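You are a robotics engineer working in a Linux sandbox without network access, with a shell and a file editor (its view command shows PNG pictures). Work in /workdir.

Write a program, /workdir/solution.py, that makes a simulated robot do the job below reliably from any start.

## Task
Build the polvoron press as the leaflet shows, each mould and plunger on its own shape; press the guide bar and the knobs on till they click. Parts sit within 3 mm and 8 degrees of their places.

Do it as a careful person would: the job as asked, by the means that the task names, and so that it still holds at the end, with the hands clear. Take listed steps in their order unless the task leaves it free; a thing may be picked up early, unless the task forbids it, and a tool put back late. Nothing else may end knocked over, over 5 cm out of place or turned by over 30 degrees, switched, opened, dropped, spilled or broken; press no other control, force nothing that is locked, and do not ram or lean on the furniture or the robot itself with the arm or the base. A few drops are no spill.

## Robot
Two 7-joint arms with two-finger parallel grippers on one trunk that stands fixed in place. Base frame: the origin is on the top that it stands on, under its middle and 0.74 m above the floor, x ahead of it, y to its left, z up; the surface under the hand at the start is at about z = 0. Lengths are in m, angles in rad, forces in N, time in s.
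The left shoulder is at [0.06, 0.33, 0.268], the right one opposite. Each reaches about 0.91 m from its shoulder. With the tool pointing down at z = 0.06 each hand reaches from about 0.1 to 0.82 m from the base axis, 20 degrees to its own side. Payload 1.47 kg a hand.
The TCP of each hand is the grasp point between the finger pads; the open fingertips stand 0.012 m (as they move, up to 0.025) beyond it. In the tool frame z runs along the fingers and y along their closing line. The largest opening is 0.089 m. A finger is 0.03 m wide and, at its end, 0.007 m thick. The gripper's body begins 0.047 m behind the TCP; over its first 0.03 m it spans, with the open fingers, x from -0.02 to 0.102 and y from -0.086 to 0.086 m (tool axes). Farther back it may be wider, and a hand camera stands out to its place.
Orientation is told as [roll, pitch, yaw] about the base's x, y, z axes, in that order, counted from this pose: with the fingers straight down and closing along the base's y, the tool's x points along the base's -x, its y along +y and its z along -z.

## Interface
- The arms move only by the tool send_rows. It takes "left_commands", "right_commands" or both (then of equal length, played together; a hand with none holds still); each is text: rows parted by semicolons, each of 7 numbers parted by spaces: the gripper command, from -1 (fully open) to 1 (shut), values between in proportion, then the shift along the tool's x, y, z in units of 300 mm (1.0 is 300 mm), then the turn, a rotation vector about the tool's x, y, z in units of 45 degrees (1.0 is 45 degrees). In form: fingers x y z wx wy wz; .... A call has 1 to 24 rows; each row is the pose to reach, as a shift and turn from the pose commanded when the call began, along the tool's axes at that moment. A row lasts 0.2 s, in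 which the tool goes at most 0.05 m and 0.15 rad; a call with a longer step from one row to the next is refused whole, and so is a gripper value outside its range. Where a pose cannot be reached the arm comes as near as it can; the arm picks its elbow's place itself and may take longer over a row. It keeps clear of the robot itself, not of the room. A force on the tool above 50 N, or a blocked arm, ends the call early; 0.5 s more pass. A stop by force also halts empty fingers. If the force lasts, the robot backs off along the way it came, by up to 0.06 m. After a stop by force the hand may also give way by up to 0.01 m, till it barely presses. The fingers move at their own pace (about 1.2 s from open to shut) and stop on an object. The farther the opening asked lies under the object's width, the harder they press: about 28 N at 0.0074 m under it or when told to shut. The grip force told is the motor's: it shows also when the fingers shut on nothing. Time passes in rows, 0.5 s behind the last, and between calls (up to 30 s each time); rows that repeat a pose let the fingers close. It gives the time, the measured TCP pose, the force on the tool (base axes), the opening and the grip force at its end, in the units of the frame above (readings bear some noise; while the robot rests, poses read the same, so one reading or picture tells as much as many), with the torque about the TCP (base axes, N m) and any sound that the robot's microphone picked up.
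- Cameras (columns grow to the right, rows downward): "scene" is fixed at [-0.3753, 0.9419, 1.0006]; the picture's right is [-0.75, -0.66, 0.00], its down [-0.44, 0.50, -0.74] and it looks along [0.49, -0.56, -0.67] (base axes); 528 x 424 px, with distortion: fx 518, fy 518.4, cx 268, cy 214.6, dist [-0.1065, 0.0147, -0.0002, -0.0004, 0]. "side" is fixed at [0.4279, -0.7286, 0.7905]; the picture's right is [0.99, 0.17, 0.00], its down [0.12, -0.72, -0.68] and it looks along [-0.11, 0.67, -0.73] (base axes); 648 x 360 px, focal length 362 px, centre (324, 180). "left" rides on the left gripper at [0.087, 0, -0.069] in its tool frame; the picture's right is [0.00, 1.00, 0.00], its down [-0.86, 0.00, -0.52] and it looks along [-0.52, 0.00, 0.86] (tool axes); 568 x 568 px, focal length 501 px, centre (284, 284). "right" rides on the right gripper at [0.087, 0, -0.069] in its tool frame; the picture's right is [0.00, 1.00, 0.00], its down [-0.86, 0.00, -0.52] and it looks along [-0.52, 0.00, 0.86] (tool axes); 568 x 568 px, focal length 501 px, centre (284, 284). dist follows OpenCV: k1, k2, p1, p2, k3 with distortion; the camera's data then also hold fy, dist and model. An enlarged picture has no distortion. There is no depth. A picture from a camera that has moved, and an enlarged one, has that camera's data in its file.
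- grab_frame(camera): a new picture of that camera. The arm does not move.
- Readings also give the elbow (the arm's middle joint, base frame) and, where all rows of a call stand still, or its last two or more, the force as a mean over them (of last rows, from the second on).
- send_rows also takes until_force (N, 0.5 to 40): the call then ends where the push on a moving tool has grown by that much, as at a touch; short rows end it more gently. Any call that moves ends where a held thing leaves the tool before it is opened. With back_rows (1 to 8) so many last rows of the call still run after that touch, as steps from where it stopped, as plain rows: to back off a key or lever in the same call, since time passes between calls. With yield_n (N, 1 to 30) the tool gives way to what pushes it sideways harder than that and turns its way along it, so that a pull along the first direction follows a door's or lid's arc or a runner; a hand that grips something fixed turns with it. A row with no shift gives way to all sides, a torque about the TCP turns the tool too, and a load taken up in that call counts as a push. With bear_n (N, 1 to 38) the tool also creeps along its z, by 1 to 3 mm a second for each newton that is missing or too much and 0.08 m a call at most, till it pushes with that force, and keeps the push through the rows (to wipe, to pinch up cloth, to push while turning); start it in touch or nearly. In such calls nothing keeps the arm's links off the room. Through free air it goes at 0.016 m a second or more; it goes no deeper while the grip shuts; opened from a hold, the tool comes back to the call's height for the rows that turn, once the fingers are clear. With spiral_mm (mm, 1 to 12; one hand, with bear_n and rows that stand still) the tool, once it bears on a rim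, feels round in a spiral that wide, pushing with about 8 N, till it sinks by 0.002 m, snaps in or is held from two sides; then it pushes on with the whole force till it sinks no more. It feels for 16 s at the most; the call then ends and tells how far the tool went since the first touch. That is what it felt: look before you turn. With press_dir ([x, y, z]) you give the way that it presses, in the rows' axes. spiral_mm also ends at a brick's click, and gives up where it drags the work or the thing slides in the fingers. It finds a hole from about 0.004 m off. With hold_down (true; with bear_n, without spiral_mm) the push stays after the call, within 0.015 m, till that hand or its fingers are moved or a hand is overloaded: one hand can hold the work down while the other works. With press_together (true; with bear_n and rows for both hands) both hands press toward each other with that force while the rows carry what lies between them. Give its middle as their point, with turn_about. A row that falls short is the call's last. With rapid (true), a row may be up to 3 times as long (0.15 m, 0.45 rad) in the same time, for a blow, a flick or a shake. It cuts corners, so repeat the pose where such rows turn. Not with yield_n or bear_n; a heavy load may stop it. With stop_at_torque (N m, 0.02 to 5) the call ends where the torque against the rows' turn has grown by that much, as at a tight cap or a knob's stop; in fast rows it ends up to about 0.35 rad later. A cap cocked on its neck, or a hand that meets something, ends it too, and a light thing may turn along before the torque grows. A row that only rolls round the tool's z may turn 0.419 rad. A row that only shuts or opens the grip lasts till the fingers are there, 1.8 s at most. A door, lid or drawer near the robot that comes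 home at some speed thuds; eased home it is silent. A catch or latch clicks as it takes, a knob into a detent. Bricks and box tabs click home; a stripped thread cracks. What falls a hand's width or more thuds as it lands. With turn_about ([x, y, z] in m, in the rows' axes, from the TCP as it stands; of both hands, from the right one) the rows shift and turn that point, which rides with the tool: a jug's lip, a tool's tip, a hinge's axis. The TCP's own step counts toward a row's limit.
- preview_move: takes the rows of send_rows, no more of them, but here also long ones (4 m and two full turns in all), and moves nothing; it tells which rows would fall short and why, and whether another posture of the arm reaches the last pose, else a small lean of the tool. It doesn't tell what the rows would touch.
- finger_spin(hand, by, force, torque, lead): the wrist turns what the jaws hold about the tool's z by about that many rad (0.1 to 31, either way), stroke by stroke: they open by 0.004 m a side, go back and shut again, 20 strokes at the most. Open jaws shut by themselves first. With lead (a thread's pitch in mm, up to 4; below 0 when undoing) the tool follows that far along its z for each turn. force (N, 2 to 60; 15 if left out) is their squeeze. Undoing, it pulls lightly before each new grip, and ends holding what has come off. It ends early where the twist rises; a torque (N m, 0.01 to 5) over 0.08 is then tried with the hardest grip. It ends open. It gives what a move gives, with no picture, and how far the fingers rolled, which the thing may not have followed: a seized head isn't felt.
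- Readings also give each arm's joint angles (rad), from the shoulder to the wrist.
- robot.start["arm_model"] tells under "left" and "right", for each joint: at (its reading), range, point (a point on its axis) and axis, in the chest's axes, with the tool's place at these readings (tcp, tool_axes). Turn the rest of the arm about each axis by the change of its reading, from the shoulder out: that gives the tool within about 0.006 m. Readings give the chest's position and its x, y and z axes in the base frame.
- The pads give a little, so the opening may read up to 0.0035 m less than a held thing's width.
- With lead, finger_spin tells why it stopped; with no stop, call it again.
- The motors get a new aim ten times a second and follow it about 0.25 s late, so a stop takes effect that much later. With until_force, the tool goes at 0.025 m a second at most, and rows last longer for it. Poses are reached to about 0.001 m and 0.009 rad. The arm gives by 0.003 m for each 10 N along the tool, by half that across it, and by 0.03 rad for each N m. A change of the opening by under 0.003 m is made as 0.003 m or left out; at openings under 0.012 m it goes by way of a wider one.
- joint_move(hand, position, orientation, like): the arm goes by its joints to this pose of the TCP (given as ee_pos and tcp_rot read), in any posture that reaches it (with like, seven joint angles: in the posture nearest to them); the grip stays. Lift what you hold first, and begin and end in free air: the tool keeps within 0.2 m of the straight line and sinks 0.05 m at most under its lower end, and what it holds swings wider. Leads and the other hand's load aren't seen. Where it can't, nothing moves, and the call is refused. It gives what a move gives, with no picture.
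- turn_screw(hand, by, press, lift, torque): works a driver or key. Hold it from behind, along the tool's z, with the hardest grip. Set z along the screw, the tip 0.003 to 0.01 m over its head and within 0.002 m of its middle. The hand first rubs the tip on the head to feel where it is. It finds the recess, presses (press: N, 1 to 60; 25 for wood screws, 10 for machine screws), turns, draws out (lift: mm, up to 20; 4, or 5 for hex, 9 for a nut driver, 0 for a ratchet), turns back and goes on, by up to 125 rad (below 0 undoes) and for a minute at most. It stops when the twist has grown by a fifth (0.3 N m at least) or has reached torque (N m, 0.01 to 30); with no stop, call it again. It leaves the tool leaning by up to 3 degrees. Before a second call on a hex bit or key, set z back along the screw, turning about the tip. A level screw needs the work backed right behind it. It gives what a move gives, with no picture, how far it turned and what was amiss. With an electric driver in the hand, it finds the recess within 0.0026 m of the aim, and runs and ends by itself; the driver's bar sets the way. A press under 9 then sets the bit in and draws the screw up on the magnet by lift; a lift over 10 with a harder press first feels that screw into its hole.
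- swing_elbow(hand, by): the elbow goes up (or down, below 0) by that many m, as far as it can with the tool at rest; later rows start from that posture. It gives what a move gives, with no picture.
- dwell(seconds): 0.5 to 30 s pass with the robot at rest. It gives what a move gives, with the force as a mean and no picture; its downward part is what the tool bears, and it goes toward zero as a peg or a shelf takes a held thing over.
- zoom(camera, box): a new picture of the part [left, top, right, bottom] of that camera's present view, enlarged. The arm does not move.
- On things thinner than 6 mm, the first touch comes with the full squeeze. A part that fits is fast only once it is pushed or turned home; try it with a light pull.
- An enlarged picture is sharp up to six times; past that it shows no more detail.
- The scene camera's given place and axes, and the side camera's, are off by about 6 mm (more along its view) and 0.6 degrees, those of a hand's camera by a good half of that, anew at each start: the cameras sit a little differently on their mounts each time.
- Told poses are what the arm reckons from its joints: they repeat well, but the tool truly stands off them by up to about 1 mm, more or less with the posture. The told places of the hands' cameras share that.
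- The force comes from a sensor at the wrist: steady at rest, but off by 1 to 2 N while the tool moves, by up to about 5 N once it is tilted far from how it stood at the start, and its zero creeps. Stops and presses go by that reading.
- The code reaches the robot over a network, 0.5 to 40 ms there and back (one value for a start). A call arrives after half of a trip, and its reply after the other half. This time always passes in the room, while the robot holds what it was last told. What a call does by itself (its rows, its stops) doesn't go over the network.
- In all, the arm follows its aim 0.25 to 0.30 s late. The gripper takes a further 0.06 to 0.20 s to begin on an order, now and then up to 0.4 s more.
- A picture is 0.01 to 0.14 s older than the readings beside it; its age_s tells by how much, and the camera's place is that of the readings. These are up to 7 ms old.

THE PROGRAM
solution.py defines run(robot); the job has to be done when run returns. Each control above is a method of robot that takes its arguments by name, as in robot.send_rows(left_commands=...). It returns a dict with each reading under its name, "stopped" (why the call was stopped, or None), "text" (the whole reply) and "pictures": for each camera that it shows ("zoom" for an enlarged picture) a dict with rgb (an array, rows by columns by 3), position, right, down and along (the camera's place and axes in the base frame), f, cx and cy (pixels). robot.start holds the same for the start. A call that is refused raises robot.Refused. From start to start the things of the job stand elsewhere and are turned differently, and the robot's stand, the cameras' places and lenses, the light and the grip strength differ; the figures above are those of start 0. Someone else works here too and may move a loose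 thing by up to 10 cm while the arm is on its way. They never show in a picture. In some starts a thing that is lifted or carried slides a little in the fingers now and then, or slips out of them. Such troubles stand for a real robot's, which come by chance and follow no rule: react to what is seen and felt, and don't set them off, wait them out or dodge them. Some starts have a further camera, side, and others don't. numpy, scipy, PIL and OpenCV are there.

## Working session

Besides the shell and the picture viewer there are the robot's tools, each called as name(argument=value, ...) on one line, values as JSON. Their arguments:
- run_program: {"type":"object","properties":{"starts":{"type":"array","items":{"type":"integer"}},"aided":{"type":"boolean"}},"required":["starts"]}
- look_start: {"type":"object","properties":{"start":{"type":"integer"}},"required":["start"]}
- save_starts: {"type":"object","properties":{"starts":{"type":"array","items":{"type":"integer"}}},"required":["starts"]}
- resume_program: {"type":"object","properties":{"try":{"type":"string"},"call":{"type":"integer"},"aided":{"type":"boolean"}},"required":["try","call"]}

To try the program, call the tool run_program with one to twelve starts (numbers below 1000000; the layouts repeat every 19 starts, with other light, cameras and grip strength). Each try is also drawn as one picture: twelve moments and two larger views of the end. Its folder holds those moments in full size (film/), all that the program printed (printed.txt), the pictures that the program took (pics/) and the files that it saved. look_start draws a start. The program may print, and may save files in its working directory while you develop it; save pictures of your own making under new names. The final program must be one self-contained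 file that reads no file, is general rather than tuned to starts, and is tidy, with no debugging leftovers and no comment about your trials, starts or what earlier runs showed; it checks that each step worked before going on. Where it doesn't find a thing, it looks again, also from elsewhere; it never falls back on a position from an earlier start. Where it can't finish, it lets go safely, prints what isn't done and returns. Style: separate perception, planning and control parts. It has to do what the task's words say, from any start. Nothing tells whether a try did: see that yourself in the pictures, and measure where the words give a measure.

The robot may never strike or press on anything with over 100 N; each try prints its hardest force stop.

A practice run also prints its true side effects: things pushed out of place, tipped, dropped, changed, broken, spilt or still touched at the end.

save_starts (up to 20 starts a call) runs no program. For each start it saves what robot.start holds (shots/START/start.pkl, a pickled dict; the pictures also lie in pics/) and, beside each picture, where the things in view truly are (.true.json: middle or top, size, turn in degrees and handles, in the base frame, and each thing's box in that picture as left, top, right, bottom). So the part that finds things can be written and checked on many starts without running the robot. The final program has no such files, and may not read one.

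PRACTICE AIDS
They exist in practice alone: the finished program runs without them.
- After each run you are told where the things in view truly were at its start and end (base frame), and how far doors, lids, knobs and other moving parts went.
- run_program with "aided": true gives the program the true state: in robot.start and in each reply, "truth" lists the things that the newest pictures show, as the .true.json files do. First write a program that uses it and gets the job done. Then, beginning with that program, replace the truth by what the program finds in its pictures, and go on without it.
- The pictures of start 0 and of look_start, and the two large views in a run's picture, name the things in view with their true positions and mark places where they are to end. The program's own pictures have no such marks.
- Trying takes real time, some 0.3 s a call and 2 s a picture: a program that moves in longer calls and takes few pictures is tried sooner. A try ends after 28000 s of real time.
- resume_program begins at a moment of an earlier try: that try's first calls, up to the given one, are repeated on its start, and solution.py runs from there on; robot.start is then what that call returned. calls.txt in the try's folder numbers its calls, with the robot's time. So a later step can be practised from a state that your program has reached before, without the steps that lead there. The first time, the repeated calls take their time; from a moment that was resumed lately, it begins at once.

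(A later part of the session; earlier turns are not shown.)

```bash
cd /workdir; cat > summ.py <<'E'
import json,glob,pickle
for s in range(19):
    st=pickle.load(open(f'shots/{s}/start.pkl','rb'))
    th={}
    for f in glob.glob(f'shots/{s}/pics/*.true.json'):
        for t in json.load(open(f))['things']: th[t['name']]=t
    print('==',s,list(st['pictures']),st['left_ee_pos'],st['left_tcp_rot'],st['right_ee_pos'],st['right_tcp_rot'],st['chest position'])
    for n in sorted(th,key=lambda n:n.split()[::-1]):
        t=th[n]; print('   ',n,t['centre'],t['size'],t['yaw'],t['tilt'],t['foot_top_z'],{k:v for k,v in t.items() if k not in('name','centre','size','yaw','tilt','foot_top_z','box')} or '')
E
python3 summ.py
```

```text
== 0 ['scene', 'right', 'left', 'side'] [0.3644, 0.5269, 0.3224] [0.0, 0.0, 0.0] [0.4556, 0.082, 0.2489] [0.0, 0.0, 0.0] [-0.0, 0.0001, 0.2679]
    press bed [0.337, 0.013, 0.055] [0.314, 0.1, 0.109] 14.0 0 [0.0, 0.109] 
    blue knob [0.221, 0.424, 0.014] [0.024, 0.024, 0.019] -46.0 0 [0.004, 0.023] 
    green knob [0.299, 0.388, 0.014] [0.024, 0.024, 0.019] -90.0 0 [0.004, 0.023] 
    purple knob [0.355, 0.388, 0.014] [0.024, 0.024, 0.019] -90.0 0 [0.004, 0.023] 
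    red knob [0.411, 0.388, 0.014] [0.024, 0.024, 0.019] -90.0 0 [0.004, 0.023] 
    yellow knob [0.467, 0.388, 0.014] [0.024, 0.024, 0.019] -90.0 0 [0.004, 0.023] 
    oval mould [0.447, 0.314, 0.016] [0.032, 0.048, 0.024] 64.0 0 [0.004, 0.028] 
    round mould [0.433, 0.235, 0.016] [0.038, 0.038, 0.024] -144.0 0 [0.004, 0.028] 
    six-sided mould [0.269, 0.298, 0.016] [0.037, 0.041, 0.024] 40.0 0 [0.004, 0.028] 
    square mould [0.256, 0.207, 0.016] [0.035, 0.035, 0.024] -175.0 0 [0.004, 0.028] 
    triangular mould [0.344, 0.225, 0.016] [0.042, 0.038, 0.024] -13.0 0 [0.004, 0.028] 
    oval plunger [0.13, -0.206, 0.039] [0.025, 0.041, 0.078] 77.0 0 [0.0, 0.078] 
    round plunger [0.364, -0.173, 0.039] [0.031, 0.031, 0.078] -155.0 0 [0.0, 0.078] 
    six-sided plunger [0.327, -0.275, 0.043] [0.03, 0.034, 0.078] -12.0 0 [0.004, 0.082] 
    square plunger [0.463, -0.141, 0.039] [0.028, 0.028, 0.078] -43.0 0 [0.0, 0.078] 
    triangular plunger [0.44, -0.214, 0.043] [0.035, 0.031, 0.078] 87.0 0 [0.004, 0.082] 
== 1 ['scene', 'right', 'left', 'side'] [0.3661, 0.1394, 0.306] [0.0, 0.0, 0.004] [0.3995, -0.2333, 0.2951] [0.0, 0.0, 0.002] [-0.0001, 0.0, 0.268]
    press bed [0.348, -0.128, 0.055] [0.314, 0.1, 0.109] -9.0 0 [0.0, 0.109] 
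    blue knob [0.256, 0.213, 0.014] [0.024, 0.024, 0.019] -147.0 0 [0.004, 0.023] 
    green knob [0.299, 0.238, 0.014] [0.024, 0.024, 0.019] -90.0 0 [0.004, 0.023] 
    purple knob [0.355, 0.238, 0.014] [0.024, 0.024, 0.019] -90.0 0 [0.004, 0.023] 
    red knob [0.411, 0.238, 0.014] [0.024, 0.024, 0.019] -90.0 0 [0.004, 0.023] 
    yellow knob [0.467, 0.238, 0.014] [0.024, 0.024, 0.019] -90.0 0 [0.004, 0.023] 
    oval mould [0.376, 0.01, 0.012] [0.032, 0.048, 0.024] -105.0 0 [0.0, 0.024] 
    round mould [0.491, 0.143, 0.016] [0.038, 0.038, 0.024] 74.0 0 [0.004, 0.028] 
    six-sided mould [0.31, 0.067, 0.016] [0.037, 0.041, 0.024] 88.0 0 [0.004, 0.028] 
    square mould [0.228, 0.071, 0.016] [0.035, 0.035, 0.024] 168.0 0 [0.004, 0.028] 
    triangular mould [0.242, -0.007, 0.012] [0.042, 0.038, 0.024] -44.0 0 [0.0, 0.024] 
    oval plunger [0.234, -0.493, 0.043] [0.025, 0.041, 0.078] 53.0 0 [0.004, 0.082] 
    round plunger [0.493, -0.455, 0.043] [0.031, 0.031, 0.078] -31.0 0 [0.004, 0.082] 
    six-sided plunger [0.212, -0.295, 0.039] [0.03, 0.034, 0.078] -68.0 0 [0.0, 0.078] 
    square plunger [0.471, -0.339, 0.043] [0.028, 0.028, 0.078] -27.0 0 [0.004, 0.082] 
    triangular plunger [0.338, -0.475, 0.043] [0.035, 0.031, 0.078] 78.0 0 [0.004, 0.082] 
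== 2 ['scene', 'right', 'left', 'side'] [0.3861, 0.2559, 0.3233] [-0.002, -0.002, 0.002] [0.4356, -0.1565, 0.2644] [0.0, 0.0, 0.0] [-0.0, 0.0001, 0.268]
    press bed [0.342, -0.103, 0.055] [0.314, 0.1, 0.109] -92.0 0 [0.0, 0.109] 
    blue knob [0.097, 0.2, 0.01] [0.024, 0.024, 0.019] 47.0 0 [0.0, 0.019] 
    green knob [0.299, 0.288, 0.014] [0.024, 0.024, 0.019] -90.0 0 [0.004, 0.023] 
    purple knob [0.355, 0.288, 0.014] [0.024, 0.024, 0.019] -90.0 0 [0.004, 0.023] 
    red knob [0.411, 0.288, 0.014] [0.024, 0.024, 0.019] -90.0 0 [0.004, 0.023] 
    yellow knob [0.467, 0.288, 0.014] [0.024, 0.024, 0.019] -90.0 0 [0.004, 0.023] 
    oval mould [0.355, 0.208, 0.016] [0.032, 0.048, 0.024] -53.0 0 [0.004, 0.028] 
    round mould [0.478, 0.128, 0.016] [0.038, 0.038, 0.024] 59.0 0 [0.004, 0.028] 
    six-sided mould [0.239, 0.197, 0.016] [0.037, 0.041, 0.024] -124.0 0 [0.004, 0.028] 
    square mould [0.216, 0.055, 0.012] [0.035, 0.035, 0.024] 26.0 0 [0.0, 0.024] 
    triangular mould [0.34, 0.107, 0.016] [0.042, 0.038, 0.024] 77.0 0 [0.004, 0.028] 
    oval plunger [0.175, -0.299, 0.039] [0.025, 0.041, 0.078] 155.0 0 [0.0, 0.078] 
    round plunger [0.46, -0.42, 0.043] [0.031, 0.031, 0.078] -105.0 0 [0.004, 0.082] 
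    six-sided plunger [0.394, -0.326, 0.043] [0.03, 0.034, 0.078] 67.0 0 [0.004, 0.082] 
    square plunger [0.483, -0.244, 0.039] [0.028, 0.028, 0.078] -161.0 0 [0.0, 0.078] 
    triangular plunger [0.244, -0.436, 0.043] [0.035, 0.031, 0.078] 16.0 0 [0.004, 0.082] 
== 3 ['scene', 'right', 'left', 'side'] [0.3998, 0.2324, 0.2885] [0.0, 0.0, 0.0] [0.4219, -0.1899, 0.2686] [0.002, 0.002, 0.002] [-0.0002, -0.0001, 0.2678]
    press bed [0.315, -0.142, 0.055] [0.314, 0.1, 0.109] -12.0 0 [0.0, 0.109] 
    blue knob [0.132, 0.16, 0.01] [0.024, 0.024, 0.019] 36.0 0 [0.0, 0.019] 
    green knob [0.299, 0.288, 0.014] [0.024, 0.024, 0.019] -90.0 0 [0.004, 0.023] 
    purple knob [0.355, 0.288, 0.014] [0.024, 0.024, 0.019] -90.0 0 [0.004, 0.023] 
    red knob [0.411, 0.288, 0.014] [0.024, 0.024, 0.019] -90.0 0 [0.004, 0.023] 
    yellow knob [0.467, 0.288, 0.014] [0.024, 0.024, 0.019] -90.0 0 [0.004, 0.023] 
    oval mould [0.48, 0.191, 0.016] [0.032, 0.048, 0.024] -94.0 0 [0.004, 0.028] 
    round mould [0.226, 0.035, 0.012] [0.038, 0.038, 0.024] 172.0 0 [0.0, 0.024] 
    six-sided mould [0.483, 0.124, 0.016] [0.037, 0.041, 0.024] 75.0 0 [0.004, 0.028] 
    square mould [0.389, 0.135, 0.016] [0.035, 0.035, 0.024] -13.0 0 [0.004, 0.028] 
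    triangular mould [0.275, 0.211, 0.016] [0.042, 0.038, 0.024] 160.0 0 [0.004, 0.028] 
    oval plunger [0.248, -0.314, 0.043] [0.025, 0.041, 0.078] -15.0 0 [0.004, 0.082] 
    round plunger [0.348, -0.439, 0.043] [0.031, 0.031, 0.078] -167.0 0 [0.004, 0.082] 
    six-sided plunger [0.329, -0.368, 0.043] [0.03, 0.034, 0.078] -151.0 0 [0.004, 0.082] 
    square plunger [0.412, -0.326, 0.043] [0.028, 0.028, 0.078] -20.0 0 [0.004, 0.082] 
    triangular plunger [0.437, -0.405, 0.043] [0.035, 0.031, 0.078] 178.0 0 [0.004, 0.082] 
== 4 ['scene', 'right', 'left', 'side'] [0.3997, 0.501, 0.2896] [0.0, 0.0, 0.002] [0.4614, 0.0333, 0.3522] [0.0, 0.0, 0.0] [-0.0001, -0.0002, 0.268]
    press bed [0.333, 0.197, 0.055] [0.314, 0.1, 0.109] -168.0 0 [0.0, 0.109] 
    blue knob [0.133, 0.625, 0.01] [0.024, 0.024, 0.019] 61.0 0 [0.0, 0.019] 
    green knob [0.299, 0.588, 0.014] [0.024, 0.024, 0.019] -90.0 0 [0.004, 0.023] 
    purple knob [0.355, 0.588, 0.014] [0.024, 0.024, 0.019] -90.0 0 [0.004, 0.023] 
    red knob [0.411, 0.588, 0.014] [0.024, 0.024, 0.019] -90.0 0 [0.004, 0.023] 
    yellow knob [0.467, 0.588, 0.014] [0.024, 0.024, 0.019] -90.0 0 [0.004, 0.023] 
    oval mould [0.455, 0.332, 0.012] [0.032, 0.048, 0.024] 68.0 0 [0.0, 0.024] 
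    round mould [0.465, 0.405, 0.016] [0.038, 0.038, 0.024] 8.0 0 [0.004, 0.028] 
    six-sided mould [0.248, 0.331, 0.012] [0.037, 0.041, 0.024] -55.0 0 [0.0, 0.024] 
    square mould [0.239, 0.501, 0.016] [0.035, 0.035, 0.024] 16.0 0 [0.004, 0.028] 
    triangular mould [0.392, 0.413, 0.016] [0.042, 0.038, 0.024] -79.0 0 [0.004, 0.028] 
    oval plunger [0.125, -0.002, 0.039] [0.025, 0.041, 0.078] 82.0 0 [0.0, 0.078] 
    round plunger [0.333, -0.05, 0.043] [0.031, 0.031, 0.078] -115.0 0 [0.004, 0.082] 
    six-sided plunger [0.259, 0.059, 0.039] [0.03, 0.034, 0.078] -142.0 0 [0.0, 0.078] 
    square plunger [0.412, -0.031, 0.043] [0.028, 0.028, 0.078] 18.0 0 [0.004, 0.082] 
    triangular plunger [0.492, -0.068, 0.043] [0.035, 0.031, 0.078] 120.0 0 [0.004, 0.082] 
== 5 ['scene', 'right', 'left', 'side'] [0.3552, 0.2968, 0.3228] [0.0, -0.002, 0.002] [0.3883, -0.0469, 0.2767] [0.0, 0.002, 0.001] [0.0002, -0.0002, 0.2681]
    press bed [0.345, -0.026, 0.055] [0.314, 0.1, 0.109] -27.0 0 [0.0, 0.109] 
    blue knob [0.225, 0.361, 0.014] [0.024, 0.024, 0.019] 14.0 0 [0.004, 0.023] 
    green knob [0.299, 0.338, 0.014] [0.024, 0.024, 0.019] -90.0 0 [0.004, 0.023] 
    purple knob [0.355, 0.338, 0.014] [0.024, 0.024, 0.019] -90.0 0 [0.004, 0.023] 
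    red knob [0.411, 0.338, 0.014] [0.024, 0.024, 0.019] -90.0 0 [0.004, 0.023] 
    yellow knob [0.467, 0.338, 0.014] [0.024, 0.024, 0.019] -90.0 0 [0.004, 0.023] 
    oval mould [0.439, 0.251, 0.016] [0.032, 0.048, 0.024] -35.0 0 [0.004, 0.028] 
    round mould [0.326, 0.194, 0.016] [0.038, 0.038, 0.024] -34.0 0 [0.004, 0.028] 
    six-sided mould [0.264, 0.276, 0.016] [0.037, 0.041, 0.024] -139.0 0 [0.004, 0.028] 
    square mould [0.237, 0.166, 0.016] [0.035, 0.035, 0.024] 16.0 0 [0.004, 0.028] 
    triangular mould [0.397, 0.183, 0.016] [0.042, 0.038, 0.024] -17.0 0 [0.004, 0.028] 
    oval plunger [0.29, -0.342, 0.043] [0.025, 0.041, 0.078] 69.0 0 [0.004, 0.082] 
    round plunger [0.429, -0.202, 0.039] [0.031, 0.031, 0.078] -178.0 0 [0.0, 0.078] 
    six-sided plunger [0.497, -0.223, 0.039] [0.03, 0.034, 0.078] -151.0 0 [0.0, 0.078] 
    square plunger [0.246, -0.204, 0.039] [0.028, 0.028, 0.078] 80.0 0 [0.0, 0.078] 
    triangular plunger [0.438, -0.341, 0.043] [0.035, 0.031, 0.078] 171.0 0 [0.004, 0.082] 
== 6 ['scene', 'right', 'left', 'side'] [0.3531, 0.5346, 0.3542] [0.0, 0.0, 0.002] [0.4624, 0.0194, 0.2801] [0.003, -0.002, 0.0] [0.0, -0.0, 0.2682]
    guide bar [0.404, -0.442, 0.019] [0.302, 0.026, 0.012] -175.0 0 [0.013, 0.025] 
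    press bed [0.361, -0.009, 0.055] [0.314, 0.1, 0.109] -88.0 0 [0.0, 0.109] 
    blue knob [0.22, 0.353, 0.014] [0.024, 0.024, 0.019] -32.0 0 [0.004, 0.023] 
    green knob [0.299, 0.388, 0.014] [0.024, 0.024, 0.019] -90.0 0 [0.004, 0.023] 
    purple knob [0.355, 0.388, 0.014] [0.024, 0.024, 0.019] -90.0 0 [0.004, 0.023] 
    red knob [0.411, 0.388, 0.014] [0.024, 0.024, 0.019] -90.0 0 [0.004, 0.023] 
    yellow knob [0.467, 0.388, 0.014] [0.024, 0.024, 0.019] -90.0 0 [0.004, 0.023] 
    oval mould [0.453, 0.229, 0.016] [0.032, 0.048, 0.024] -67.0 0 [0.004, 0.028] 
    round mould [0.254, 0.207, 0.016] [0.038, 0.038, 0.024] 158.0 0 [0.004, 0.028] 
    six-sided mould [0.305, 0.31, 0.016] [0.037, 0.041, 0.024] -75.0 0 [0.004, 0.028] 
    square mould [0.217, 0.272, 0.016] [0.035, 0.035, 0.024] 175.0 0 [0.004, 0.028] 
    triangular mould [0.383, 0.235, 0.016] [0.042, 0.038, 0.024] -46.0 0 [0.004, 0.028] 
    round plunger [0.249, -0.337, 0.043] [0.031, 0.031, 0.078] 162.0 0 [0.004, 0.082] 
    six-sided plunger [0.402, -0.267, 0.043] [0.03, 0.034, 0.078] -85.0 0 [0.004, 0.082] 
    square plunger [0.311, -0.23, 0.043] [0.028, 0.028, 0.078] -116.0 0 [0.004, 0.082] 
    triangular plunger [0.375, -0.327, 0.043] [0.035, 0.031, 0.078] 143.0 0 [0.004, 0.082] 
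== 7 ['scene', 'right', 'left', 'side'] [0.3388, 0.4127, 0.3504] [0.0, 0.0, 0.002] [0.463, 0.0037, 0.3488] [-0.002, 0.0, 0.002] [-0.0, 0.0001, 0.268]
    press bed [0.332, 0.133, 0.055] [0.314, 0.1, 0.109] -175.0 0 [0.0, 0.109] 
    blue knob [0.13, 0.642, 0.01] [0.024, 0.024, 0.019] -130.0 0 [0.0, 0.019] 
    green knob [0.299, 0.588, 0.014] [0.024, 0.024, 0.019] -90.0 0 [0.004, 0.023] 
    purple knob [0.355, 0.588, 0.014] [0.024, 0.024, 0.019] -90.0 0 [0.004, 0.023] 
    red knob [0.411, 0.588, 0.014] [0.024, 0.024, 0.019] -90.0 0 [0.004, 0.023] 
    yellow knob [0.467, 0.588, 0.014] [0.024, 0.024, 0.019] -90.0 0 [0.004, 0.023] 
    oval mould [0.468, 0.428, 0.016] [0.032, 0.048, 0.024] -12.0 0 [0.004, 0.028] 
    round mould [0.482, 0.495, 0.016] [0.038, 0.038, 0.024] 97.0 0 [0.004, 0.028] 
    six-sided mould [0.245, 0.484, 0.016] [0.037, 0.041, 0.024] 128.0 0 [0.004, 0.028] 
    square mould [0.211, 0.349, 0.012] [0.035, 0.035, 0.024] -150.0 0 [0.0, 0.024] 
    triangular mould [0.437, 0.329, 0.012] [0.042, 0.038, 0.024] 110.0 0 [0.0, 0.024] 
    oval plunger [0.115, -0.009, 0.039] [0.025, 0.041, 0.078] -40.0 0 [0.0, 0.078] 
    round plunger [0.484, 0.028, 0.039] [0.031, 0.031, 0.078] -117.0 0 [0.0, 0.078] 
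    six-sided plunger [0.476, -0.123, 0.043] [0.03, 0.034, 0.078] -94.0 0 [0.004, 0.082] 
    square plunger [0.374, -0.037, 0.043] [0.028, 0.028, 0.078] -92.0 0 [0.004, 0.082] 
    triangular plunger [0.426, -0.022, 0.043] [0.035, 0.031, 0.078] 105.0 0 [0.004, 0.082] 
== 8 ['scene', 'right', 'left', 'side'] [0.3529, 0.1694, 0.3457] [-0.002, 0.0, -0.002] [0.3836, -0.0799, 0.3195] [0.0, 0.0, 0.0] [0.0001, 0.0001, 0.2678]
    press bed [0.319, -0.145, 0.055] [0.314, 0.1, 0.109] -5.0 0 [0.0, 0.109] 
    blue knob [0.084, 0.216, 0.01] [0.024, 0.024, 0.019] -119.0 0 [0.0, 0.019] 
    green knob [0.299, 0.288, 0.014] [0.024, 0.024, 0.019] -90.0 0 [0.004, 0.023] 
    purple knob [0.355, 0.288, 0.014] [0.024, 0.024, 0.019] -90.0 0 [0.004, 0.023] 
    red knob [0.411, 0.288, 0.014] [0.024, 0.024, 0.019] -90.0 0 [0.004, 0.023] 
    yellow knob [0.467, 0.288, 0.014] [0.024, 0.024, 0.019] -90.0 0 [0.004, 0.023] 
    oval mould [0.438, 0.221, 0.016] [0.032, 0.048, 0.024] 111.0 0 [0.004, 0.028] 
    round mould [0.446, 0.118, 0.016] [0.038, 0.038, 0.024] 39.0 0 [0.004, 0.028] 
    six-sided mould [0.274, 0.216, 0.016] [0.037, 0.041, 0.024] 43.0 0 [0.004, 0.028] 
    square mould [0.321, 0.122, 0.016] [0.035, 0.035, 0.024] -103.0 0 [0.004, 0.028] 
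    triangular mould [0.295, 0.029, 0.012] [0.042, 0.038, 0.024] -134.0 0 [0.0, 0.024] 
    oval plunger [0.296, -0.361, 0.043] [0.025, 0.041, 0.078] 149.0 0 [0.004, 0.082] 
    round plunger [0.314, -0.421, 0.043] [0.031, 0.031, 0.078] 44.0 0 [0.004, 0.082] 
    six-sided plunger [0.395, -0.361, 0.043] [0.03, 0.034, 0.078] 27.0 0 [0.004, 0.082] 
    square plunger [0.473, -0.307, 0.043] [0.028, 0.028, 0.078] 1.0 0 [0.004, 0.082] 
    triangular plunger [0.475, -0.408, 0.043] [0.035, 0.031, 0.078] -10.0 0 [0.004, 0.082] 
== 9 ['scene', 'right', 'left', 'side'] [0.3972, 0.2382, 0.296] [-0.002, -0.002, 0.0] [0.4498, -0.1094, 0.2727] [-0.001, -0.004, 0.0] [-0.0001, 0.0, 0.2678]
    press bed [0.352, -0.125, 0.055] [0.314, 0.1, 0.109] -5.0 0 [0.0, 0.109] 
    blue knob [0.117, 0.232, 0.01] [0.024, 0.024, 0.019] 137.0 0 [0.0, 0.019] 
    green knob [0.299, 0.288, 0.014] [0.024, 0.024, 0.019] -90.0 0 [0.004, 0.023] 
    purple knob [0.355, 0.288, 0.014] [0.024, 0.024, 0.019] -90.0 0 [0.004, 0.023] 
    red knob [0.411, 0.288, 0.014] [0.024, 0.024, 0.019] -90.0 0 [0.004, 0.023] 
    yellow knob [0.467, 0.288, 0.014] [0.024, 0.024, 0.019] -90.0 0 [0.004, 0.023] 
    oval mould [0.245, 0.193, 0.016] [0.032, 0.048, 0.024] -32.0 0 [0.004, 0.028] 
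    round mould [0.32, 0.205, 0.016] [0.038, 0.038, 0.024] 174.0 0 [0.004, 0.028] 
    six-sided mould [0.36, 0.134, 0.016] [0.037, 0.041, 0.024] -52.0 0 [0.004, 0.028] 
    square mould [0.24, 0.107, 0.016] [0.035, 0.035, 0.024] -42.0 0 [0.004, 0.028] 
    triangular mould [0.444, 0.032, 0.012] [0.042, 0.038, 0.024] 169.0 0 [0.0, 0.024] 
    oval plunger [0.281, -0.365, 0.043] [0.025, 0.041, 0.078] 56.0 0 [0.004, 0.082] 
    round plunger [0.455, -0.248, 0.039] [0.031, 0.031, 0.078] -132.0 0 [0.0, 0.078] 
    six-sided plunger [0.39, -0.334, 0.043] [0.03, 0.034, 0.078] 40.0 0 [0.004, 0.082] 
    square plunger [0.488, -0.351, 0.043] [0.028, 0.028, 0.078] -38.0 0 [0.004, 0.082] 
    triangular plunger [0.469, -0.437, 0.043] [0.035, 0.031, 0.078] -132.0 0 [0.004, 0.082] 
== 10 ['scene', 'right', 'left', 'side'] [0.3839, 0.0796, 0.3178] [0.002, 0.0, 0.002] [0.3932, -0.2441, 0.3128] [0.0, 0.0, 0.002] [0.0, 0.0001, 0.2681]
    press bed [0.328, -0.226, 0.055] [0.314, 0.1, 0.109] 176.0 0 [0.0, 0.109] 
    blue knob [0.085, 0.197, 0.01] [0.024, 0.024, 0.019] 80.0 0 [0.0, 0.019] 
    green knob [0.299, 0.188, 0.014] [0.024, 0.024, 0.019] -90.0 0 [0.004, 0.023] 
    purple knob [0.355, 0.188, 0.014] [0.024, 0.024, 0.019] -90.0 0 [0.004, 0.023] 
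    red knob [0.411, 0.188, 0.014] [0.024, 0.024, 0.019] -90.0 0 [0.004, 0.023] 
    yellow knob [0.467, 0.188, 0.014] [0.024, 0.024, 0.019] -90.0 0 [0.004, 0.023] 
    oval mould [0.225, 0.111, 0.016] [0.032, 0.048, 0.024] 128.0 0 [0.004, 0.028] 
    round mould [0.43, 0.009, 0.016] [0.038, 0.038, 0.024] -122.0 0 [0.004, 0.028] 
    six-sided mould [0.353, 0.014, 0.016] [0.037, 0.041, 0.024] -25.0 0 [0.004, 0.028] 
    square mould [0.297, 0.09, 0.016] [0.035, 0.035, 0.024] 147.0 0 [0.004, 0.028] 
    triangular mould [0.407, 0.119, 0.016] [0.042, 0.038, 0.024] -119.0 0 [0.004, 0.028] 
    oval plunger [0.212, -0.464, 0.043] [0.025, 0.041, 0.078] -133.0 0 [0.004, 0.082] 
    round plunger [0.302, -0.493, 0.043] [0.031, 0.031, 0.078] 170.0 0 [0.004, 0.082] 
    six-sided plunger [0.485, -0.346, 0.039] [0.03, 0.034, 0.078] -76.0 0 [0.0, 0.078] 
    square plunger [0.352, -0.429, 0.043] [0.028, 0.028, 0.078] 122.0 0 [0.004, 0.082] 
    triangular plunger [0.418, -0.466, 0.043] [0.035, 0.031, 0.078] 46.0 0 [0.004, 0.082] 
== 11 ['scene', 'right', 'left', 'side'] [0.3798, 0.0961, 0.3139] [0.0, 0.0, 0.0] [0.4007, -0.2312, 0.2733] [0.0, 0.0, 0.002] [0.0002, 0.0001, 0.268]
    press bed [0.339, -0.202, 0.055] [0.314, 0.1, 0.109] 54.0 0 [0.0, 0.109] 
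    blue knob [0.122, 0.212, 0.01] [0.024, 0.024, 0.019] 120.0 0 [0.0, 0.019] 
    green knob [0.299, 0.188, 0.014] [0.024, 0.024, 0.019] -90.0 0 [0.004, 0.023] 
    purple knob [0.355, 0.188, 0.014] [0.024, 0.024, 0.019] -90.0 0 [0.004, 0.023] 
    red knob [0.411, 0.188, 0.014] [0.024, 0.024, 0.019] -90.0 0 [0.004, 0.023] 
    yellow knob [0.467, 0.188, 0.014] [0.024, 0.024, 0.019] -90.0 0 [0.004, 0.023] 
    oval mould [0.44, 0.112, 0.016] [0.032, 0.048, 0.024] 53.0 0 [0.004, 0.028] 
    round mould [0.485, 0.024, 0.016] [0.038, 0.038, 0.024] -45.0 0 [0.004, 0.028] 
    six-sided mould [0.339, 0.091, 0.016] [0.037, 0.041, 0.024] 118.0 0 [0.004, 0.028] 
    square mould [0.229, 0.117, 0.016] [0.035, 0.035, 0.024] 15.0 0 [0.004, 0.028] 
    triangular mould [0.365, 0.001, 0.016] [0.042, 0.038, 0.024] 110.0 0 [0.004, 0.028] 
    oval plunger [0.168, -0.477, 0.039] [0.025, 0.041, 0.078] -94.0 0 [0.0, 0.078] 
    round plunger [0.265, -0.535, 0.043] [0.031, 0.031, 0.078] 110.0 0 [0.004, 0.082] 
    six-sided plunger [0.313, -0.465, 0.043] [0.03, 0.034, 0.078] 160.0 0 [0.004, 0.082] 
    square plunger [0.414, -0.421, 0.043] [0.028, 0.028, 0.078] 151.0 0 [0.004, 0.082] 
    triangular plunger [0.357, -0.522, 0.043] [0.035, 0.031, 0.078] -1.0 0 [0.004, 0.082] 
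== 12 ['scene', 'right', 'left', 'side'] [0.421, 0.3933, 0.2685] [0.0, 0.0, 0.0] [0.4619, -0.0355, 0.2736] [0.0, 0.0, 0.0] [0.0002, -0.0, 0.2679]
    press bed [0.329, -0.047, 0.055] [0.314, 0.1, 0.109] 2.0 0 [0.0, 0.109] 
    blue knob [0.076, 0.189, 0.01] [0.024, 0.024, 0.019] 179.0 0 [0.0, 0.019] 
    green knob [0.299, 0.288, 0.014] [0.024, 0.024, 0.019] -90.0 0 [0.004, 0.023] 
    purple knob [0.355, 0.288, 0.014] [0.024, 0.024, 0.019] -90.0 0 [0.004, 0.023] 
    red knob [0.411, 0.288, 0.014] [0.024, 0.024, 0.019] -90.0 0 [0.004, 0.023] 
    yellow knob [0.467, 0.288, 0.014] [0.024, 0.024, 0.019] -90.0 0 [0.004, 0.023] 
    oval mould [0.474, 0.204, 0.016] [0.032, 0.048, 0.024] 63.0 0 [0.004, 0.028] 
    round mould [0.427, 0.122, 0.016] [0.038, 0.038, 0.024] 102.0 0 [0.004, 0.028] 
    six-sided mould [0.237, 0.229, 0.016] [0.037, 0.041, 0.024] -158.0 0 [0.004, 0.028] 
    square mould [0.371, 0.207, 0.016] [0.035, 0.035, 0.024] -14.0 0 [0.004, 0.028] 
    triangular mould [0.341, 0.115, 0.016] [0.042, 0.038, 0.024] 62.0 0 [0.004, 0.028] 
    oval plunger [0.249, -0.307, 0.043] [0.025, 0.041, 0.078] -110.0 0 [0.004, 0.082] 
    round plunger [0.217, -0.243, 0.039] [0.031, 0.031, 0.078] -13.0 0 [0.0, 0.078] 
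    six-sided plunger [0.45, -0.248, 0.039] [0.03, 0.034, 0.078] 155.0 0 [0.0, 0.078] 
    square plunger [0.331, -0.322, 0.043] [0.028, 0.028, 0.078] -123.0 0 [0.004, 0.082] 
    triangular plunger [0.34, -0.412, 0.043] [0.035, 0.031, 0.078] 138.0 0 [0.004, 0.082] 
== 13 ['scene', 'right', 'left', 'side'] [0.46, 0.2696, 0.2625] [0.0, 0.002, 0.0] [0.3574, -0.1597, 0.3432] [0.0, 0.0, 0.001] [0.0002, -0.0001, 0.2679]
    press bed [0.371, -0.1, 0.055] [0.314, 0.1, 0.109] -95.0 0 [0.0, 0.109] 
    blue knob [0.234, 0.299, 0.014] [0.024, 0.024, 0.019] 65.0 0 [0.004, 0.023] 
    green knob [0.299, 0.288, 0.014] [0.024, 0.024, 0.019] -90.0 0 [0.004, 0.023] 
    purple knob [0.355, 0.288, 0.014] [0.024, 0.024, 0.019] -90.0 0 [0.004, 0.023] 
    red knob [0.411, 0.288, 0.014] [0.024, 0.024, 0.019] -90.0 0 [0.004, 0.023] 
    yellow knob [0.467, 0.288, 0.014] [0.024, 0.024, 0.019] -90.0 0 [0.004, 0.023] 
    oval mould [0.225, 0.154, 0.016] [0.032, 0.048, 0.024] 105.0 0 [0.004, 0.028] 
    round mould [0.455, 0.135, 0.016] [0.038, 0.038, 0.024] -90.0 0 [0.004, 0.028] 
    six-sided mould [0.394, 0.108, 0.016] [0.037, 0.041, 0.024] -32.0 0 [0.004, 0.028] 
    square mould [0.233, 0.039, 0.012] [0.035, 0.035, 0.024] -54.0 0 [0.0, 0.024] 
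    triangular mould [0.327, 0.12, 0.016] [0.042, 0.038, 0.024] -171.0 0 [0.004, 0.028] 
    oval plunger [0.24, -0.384, 0.043] [0.025, 0.041, 0.078] 134.0 0 [0.004, 0.082] 
    round plunger [0.224, -0.244, 0.039] [0.031, 0.031, 0.078] 58.0 0 [0.0, 0.078] 
    six-sided plunger [0.302, -0.368, 0.043] [0.03, 0.034, 0.078] 27.0 0 [0.004, 0.082] 
    square plunger [0.47, -0.424, 0.043] [0.028, 0.028, 0.078] 24.0 0 [0.004, 0.082] 
    triangular plunger [0.466, -0.33, 0.043] [0.035, 0.031, 0.078] 0.0 0 [0.004, 0.082] 
== 14 ['scene', 'right', 'left', 'side'] [0.3607, 0.3946, 0.318] [0.002, 0.0, 0.005] [0.4621, 0.026, 0.323] [0.0, 0.0, 0.0] [0.0001, 0.0001, 0.2678]
    press bed [0.362, -0.007, 0.055] [0.314, 0.1, 0.109] -93.0 0 [0.0, 0.109] 
    blue knob [0.231, 0.425, 0.014] [0.024, 0.024, 0.019] -116.0 0 [0.004, 0.023] 
    green knob [0.299, 0.388, 0.014] [0.024, 0.024, 0.019] -90.0 0 [0.004, 0.023] 
    purple knob [0.355, 0.388, 0.014] [0.024, 0.024, 0.019] -90.0 0 [0.004, 0.023] 
    red knob [0.411, 0.388, 0.014] [0.024, 0.024, 0.019] -90.0 0 [0.004, 0.023] 
    yellow knob [0.467, 0.388, 0.014] [0.024, 0.024, 0.019] -90.0 0 [0.004, 0.023] 
    oval mould [0.447, 0.25, 0.016] [0.032, 0.048, 0.024] -12.0 0 [0.004, 0.028] 
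    round mould [0.207, 0.143, 0.012] [0.038, 0.038, 0.024] 17.0 0 [0.0, 0.024] 
    six-sided mould [0.305, 0.31, 0.016] [0.037, 0.041, 0.024] -75.0 0 [0.004, 0.028] 
    square mould [0.226, 0.303, 0.016] [0.035, 0.035, 0.024] 151.0 0 [0.004, 0.028] 
    triangular mould [0.311, 0.202, 0.016] [0.042, 0.038, 0.024] -120.0 0 [0.004, 0.028] 
    oval plunger [0.123, -0.232, 0.039] [0.025, 0.041, 0.078] 63.0 0 [0.0, 0.078] 
    round plunger [0.338, -0.324, 0.043] [0.031, 0.031, 0.078] 4.0 0 [0.004, 0.082] 
    six-sided plunger [0.392, -0.314, 0.043] [0.03, 0.034, 0.078] -151.0 0 [0.004, 0.082] 
    square plunger [0.488, -0.159, 0.039] [0.028, 0.028, 0.078] 86.0 0 [0.0, 0.078] 
    triangular plunger [0.47, -0.305, 0.043] [0.035, 0.031, 0.078] -22.0 0 [0.004, 0.082] 
== 15 ['scene', 'right', 'left', 'side'] [0.3931, 0.2443, 0.3174] [0.005, -0.005, 0.005] [0.3868, -0.0614, 0.2831] [0.0, 0.0, 0.0] [-0.0001, -0.0, 0.268]
    press bed [0.285, -0.105, 0.055] [0.314, 0.1, 0.109] 74.0 0 [0.0, 0.109] 
    blue knob [0.121, 0.177, 0.01] [0.024, 0.024, 0.019] 29.0 0 [0.0, 0.019] 
    green knob [0.249, 0.288, 0.014] [0.024, 0.024, 0.019] -90.0 0 [0.004, 0.023] 
    purple knob [0.305, 0.288, 0.014] [0.024, 0.024, 0.019] -90.0 0 [0.004, 0.023] 
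    red knob [0.361, 0.288, 0.014] [0.024, 0.024, 0.019] -90.0 0 [0.004, 0.023] 
    yellow knob [0.417, 0.288, 0.014] [0.024, 0.024, 0.019] -90.0 0 [0.004, 0.023] 
    oval mould [0.355, 0.21, 0.016] [0.032, 0.048, 0.024] -30.0 0 [0.004, 0.028] 
    round mould [0.433, 0.181, 0.016] [0.038, 0.038, 0.024] -158.0 0 [0.004, 0.028] 
    six-sided mould [0.279, 0.221, 0.016] [0.037, 0.041, 0.024] -75.0 0 [0.004, 0.028] 
    square mould [0.197, 0.207, 0.016] [0.035, 0.035, 0.024] 109.0 0 [0.004, 0.028] 
    triangular mould [0.36, 0.107, 0.016] [0.042, 0.038, 0.024] -74.0 0 [0.004, 0.028] 
    oval plunger [0.201, -0.319, 0.043] [0.025, 0.041, 0.078] 109.0 0 [0.004, 0.082] 
    round plunger [0.287, -0.401, 0.043] [0.031, 0.031, 0.078] 3.0 0 [0.004, 0.082] 
    six-sided plunger [0.301, -0.316, 0.043] [0.03, 0.034, 0.078] -85.0 0 [0.004, 0.082] 
    square plunger [0.408, -0.419, 0.043] [0.028, 0.028, 0.078] 49.0 0 [0.004, 0.082] 
    triangular plunger [0.347, -0.409, 0.043] [0.035, 0.031, 0.078] 156.0 0 [0.004, 0.082] 
== 16 ['scene', 'right', 'left', 'side'] [0.4575, 0.2759, 0.2489] [0.0, 0.0, 0.002] [0.3654, -0.1402, 0.3116] [0.0, 0.0, 0.002] [-0.0001, -0.0, 0.2681]
    press bed [0.298, -0.114, 0.055] [0.314, 0.1, 0.109] 149.0 0 [0.0, 0.109] 
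    blue knob [0.114, 0.22, 0.01] [0.024, 0.024, 0.019] -34.0 0 [0.0, 0.019] 
    green knob [0.299, 0.288, 0.014] [0.024, 0.024, 0.019] -90.0 0 [0.004, 0.023] 
    purple knob [0.355, 0.288, 0.014] [0.024, 0.024, 0.019] -90.0 0 [0.004, 0.023] 
    red knob [0.411, 0.288, 0.014] [0.024, 0.024, 0.019] -90.0 0 [0.004, 0.023] 
    yellow knob [0.467, 0.288, 0.014] [0.024, 0.024, 0.019] -90.0 0 [0.004, 0.023] 
    oval mould [0.428, 0.166, 0.016] [0.032, 0.048, 0.024] -179.0 0 [0.004, 0.028] 
    round mould [0.439, 0.043, 0.012] [0.038, 0.038, 0.024] 2.0 0 [0.0, 0.024] 
    six-sided mould [0.329, 0.225, 0.016] [0.037, 0.041, 0.024] -66.0 0 [0.004, 0.028] 
    square mould [0.361, 0.118, 0.016] [0.035, 0.035, 0.024] 160.0 0 [0.004, 0.028] 
    triangular mould [0.25, 0.223, 0.016] [0.042, 0.038, 0.024] -102.0 0 [0.004, 0.028] 
    oval plunger [0.245, -0.386, 0.043] [0.025, 0.041, 0.078] 83.0 0 [0.004, 0.082] 
    round plunger [0.223, -0.271, 0.039] [0.031, 0.031, 0.078] -10.0 0 [0.0, 0.078] 
    six-sided plunger [0.356, -0.323, 0.043] [0.03, 0.034, 0.078] 102.0 0 [0.004, 0.082] 
    square plunger [0.495, -0.258, 0.039] [0.028, 0.028, 0.078] -14.0 0 [0.0, 0.078] 
    triangular plunger [0.461, -0.428, 0.043] [0.035, 0.031, 0.078] -107.0 0 [0.004, 0.082] 
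== 17 ['scene', 'right', 'left', 'side'] [0.3827, 0.2608, 0.3379] [0.0, 0.0, 0.0] [0.3689, -0.131, 0.3091] [-0.002, 0.0, 0.0] [-0.0001, 0.0002, 0.2679]
    press bed [0.366, -0.109, 0.055] [0.314, 0.1, 0.109] -91.0 0 [0.0, 0.109] 
    blue knob [0.056, 0.215, 0.01] [0.024, 0.024, 0.019] -101.0 0 [0.0, 0.019] 
    green knob [0.299, 0.288, 0.014] [0.024, 0.024, 0.019] -90.0 0 [0.004, 0.023] 
    purple knob [0.355, 0.288, 0.014] [0.024, 0.024, 0.019] -90.0 0 [0.004, 0.023] 
    red knob [0.411, 0.288, 0.014] [0.024, 0.024, 0.019] -90.0 0 [0.004, 0.023] 
    yellow knob [0.467, 0.288, 0.014] [0.024, 0.024, 0.019] -90.0 0 [0.004, 0.023] 
    oval mould [0.473, 0.046, 0.012] [0.032, 0.048, 0.024] -115.0 0 [0.0, 0.024] 
    round mould [0.461, 0.228, 0.016] [0.038, 0.038, 0.024] 78.0 0 [0.004, 0.028] 
    six-sided mould [0.49, 0.115, 0.016] [0.037, 0.041, 0.024] -171.0 0 [0.004, 0.028] 
    square mould [0.233, 0.23, 0.016] [0.035, 0.035, 0.024] 163.0 0 [0.004, 0.028] 
    triangular mould [0.243, 0.14, 0.016] [0.042, 0.038, 0.024] -97.0 0 [0.004, 0.028] 
    oval plunger [0.222, -0.362, 0.043] [0.025, 0.041, 0.078] -49.0 0 [0.004, 0.082] 
    round plunger [0.306, -0.402, 0.043] [0.031, 0.031, 0.078] -130.0 0 [0.004, 0.082] 
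    six-sided plunger [0.39, -0.397, 0.043] [0.03, 0.034, 0.078] -159.0 0 [0.004, 0.082] 
    square plunger [0.304, -0.325, 0.043] [0.028, 0.028, 0.078] -93.0 0 [0.004, 0.082] 
    triangular plunger [0.259, -0.241, 0.039] [0.035, 0.031, 0.078] 103.0 0 [0.0, 0.078] 
== 18 ['scene', 'right', 'left', 'side'] [0.3907, 0.2477, 0.2807] [0.0, -0.002, 0.0] [0.4613, -0.0319, 0.3191] [0.0, 0.0, 0.0] [-0.0001, 0.0001, 0.268]
    press bed [0.316, -0.052, 0.055] [0.314, 0.1, 0.109] -80.0 0 [0.0, 0.109] 
    blue knob [0.161, 0.282, 0.014] [0.024, 0.024, 0.019] 121.0 0 [0.004, 0.023] 
    green knob [0.249, 0.338, 0.014] [0.024, 0.024, 0.019] -90.0 0 [0.004, 0.023] 
    purple knob [0.305, 0.338, 0.014] [0.024, 0.024, 0.019] -90.0 0 [0.004, 0.023] 
    red knob [0.361, 0.338, 0.014] [0.024, 0.024, 0.019] -90.0 0 [0.004, 0.023] 
    yellow knob [0.417, 0.338, 0.014] [0.024, 0.024, 0.019] -90.0 0 [0.004, 0.023] 
    oval mould [0.273, 0.27, 0.016] [0.032, 0.048, 0.024] 46.0 0 [0.004, 0.028] 
    round mould [0.294, 0.183, 0.016] [0.038, 0.038, 0.024] 61.0 0 [0.004, 0.028] 
    six-sided mould [0.184, 0.171, 0.016] [0.037, 0.041, 0.024] -88.0 0 [0.004, 0.028] 
    square mould [0.16, 0.097, 0.012] [0.035, 0.035, 0.024] -100.0 0 [0.0, 0.024] 
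    triangular mould [0.424, 0.272, 0.016] [0.042, 0.038, 0.024] -59.0 0 [0.004, 0.028] 
    oval plunger [0.206, -0.378, 0.043] [0.025, 0.041, 0.078] -24.0 0 [0.004, 0.082] 
    round plunger [0.298, -0.364, 0.043] [0.031, 0.031, 0.078] -69.0 0 [0.004, 0.082] 
    six-sided plunger [0.439, -0.194, 0.039] [0.03, 0.034, 0.078] 27.0 0 [0.0, 0.078] 
    square plunger [0.436, -0.3, 0.043] [0.028, 0.028, 0.078] -11.0 0 [0.004, 0.082] 
    triangular plunger [0.189, -0.207, 0.039] [0.035, 0.031, 0.078] 39.0 0 [0.0, 0.078] 
```

```bash
cd /workdir; mkdir -p view; cat > mont.py <<'E'
import pickle,cv2,numpy as np
for cam,cols in (('side',3),('scene',3),('right',3),('left',3)):
    ims=[]
    for s in range(19):
        st=pickle.load(open(f'shots/{s}/start.pkl','rb'))
        im=st['pictures'][cam]['rgb'][:,:,::-1].copy()
        cv2.putText(im,str(s)+' '+str(im.shape[:2]),(5,25),0,0.8,(0,255,255),2)
        H={'side':400,'scene':440}.get(cam,568);W={'side':660,'scene':660}.get(cam,568)
        k=min(H/im.shape[0],W/im.shape[1]); im=cv2.resize(im,None,fx=k,fy=k)
        c=np.zeros((H,W,3),np.uint8); c[:im.shape[0],:im.shape[1]]=im[:H,:W]; ims.append(c)
    for p in range(0,19,9):
        sub=ims[p:p+9]
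        while len(sub)%cols: sub.append(np.zeros_like(ims[0]))
        cv2.imwrite(f'view/m_{cam}_{p}.png',np.vstack([np.hstack(sub[i:i+cols]) for i in range(0,len(sub),cols)]))
E
python3 mont.py
```

```text
(no output)
```

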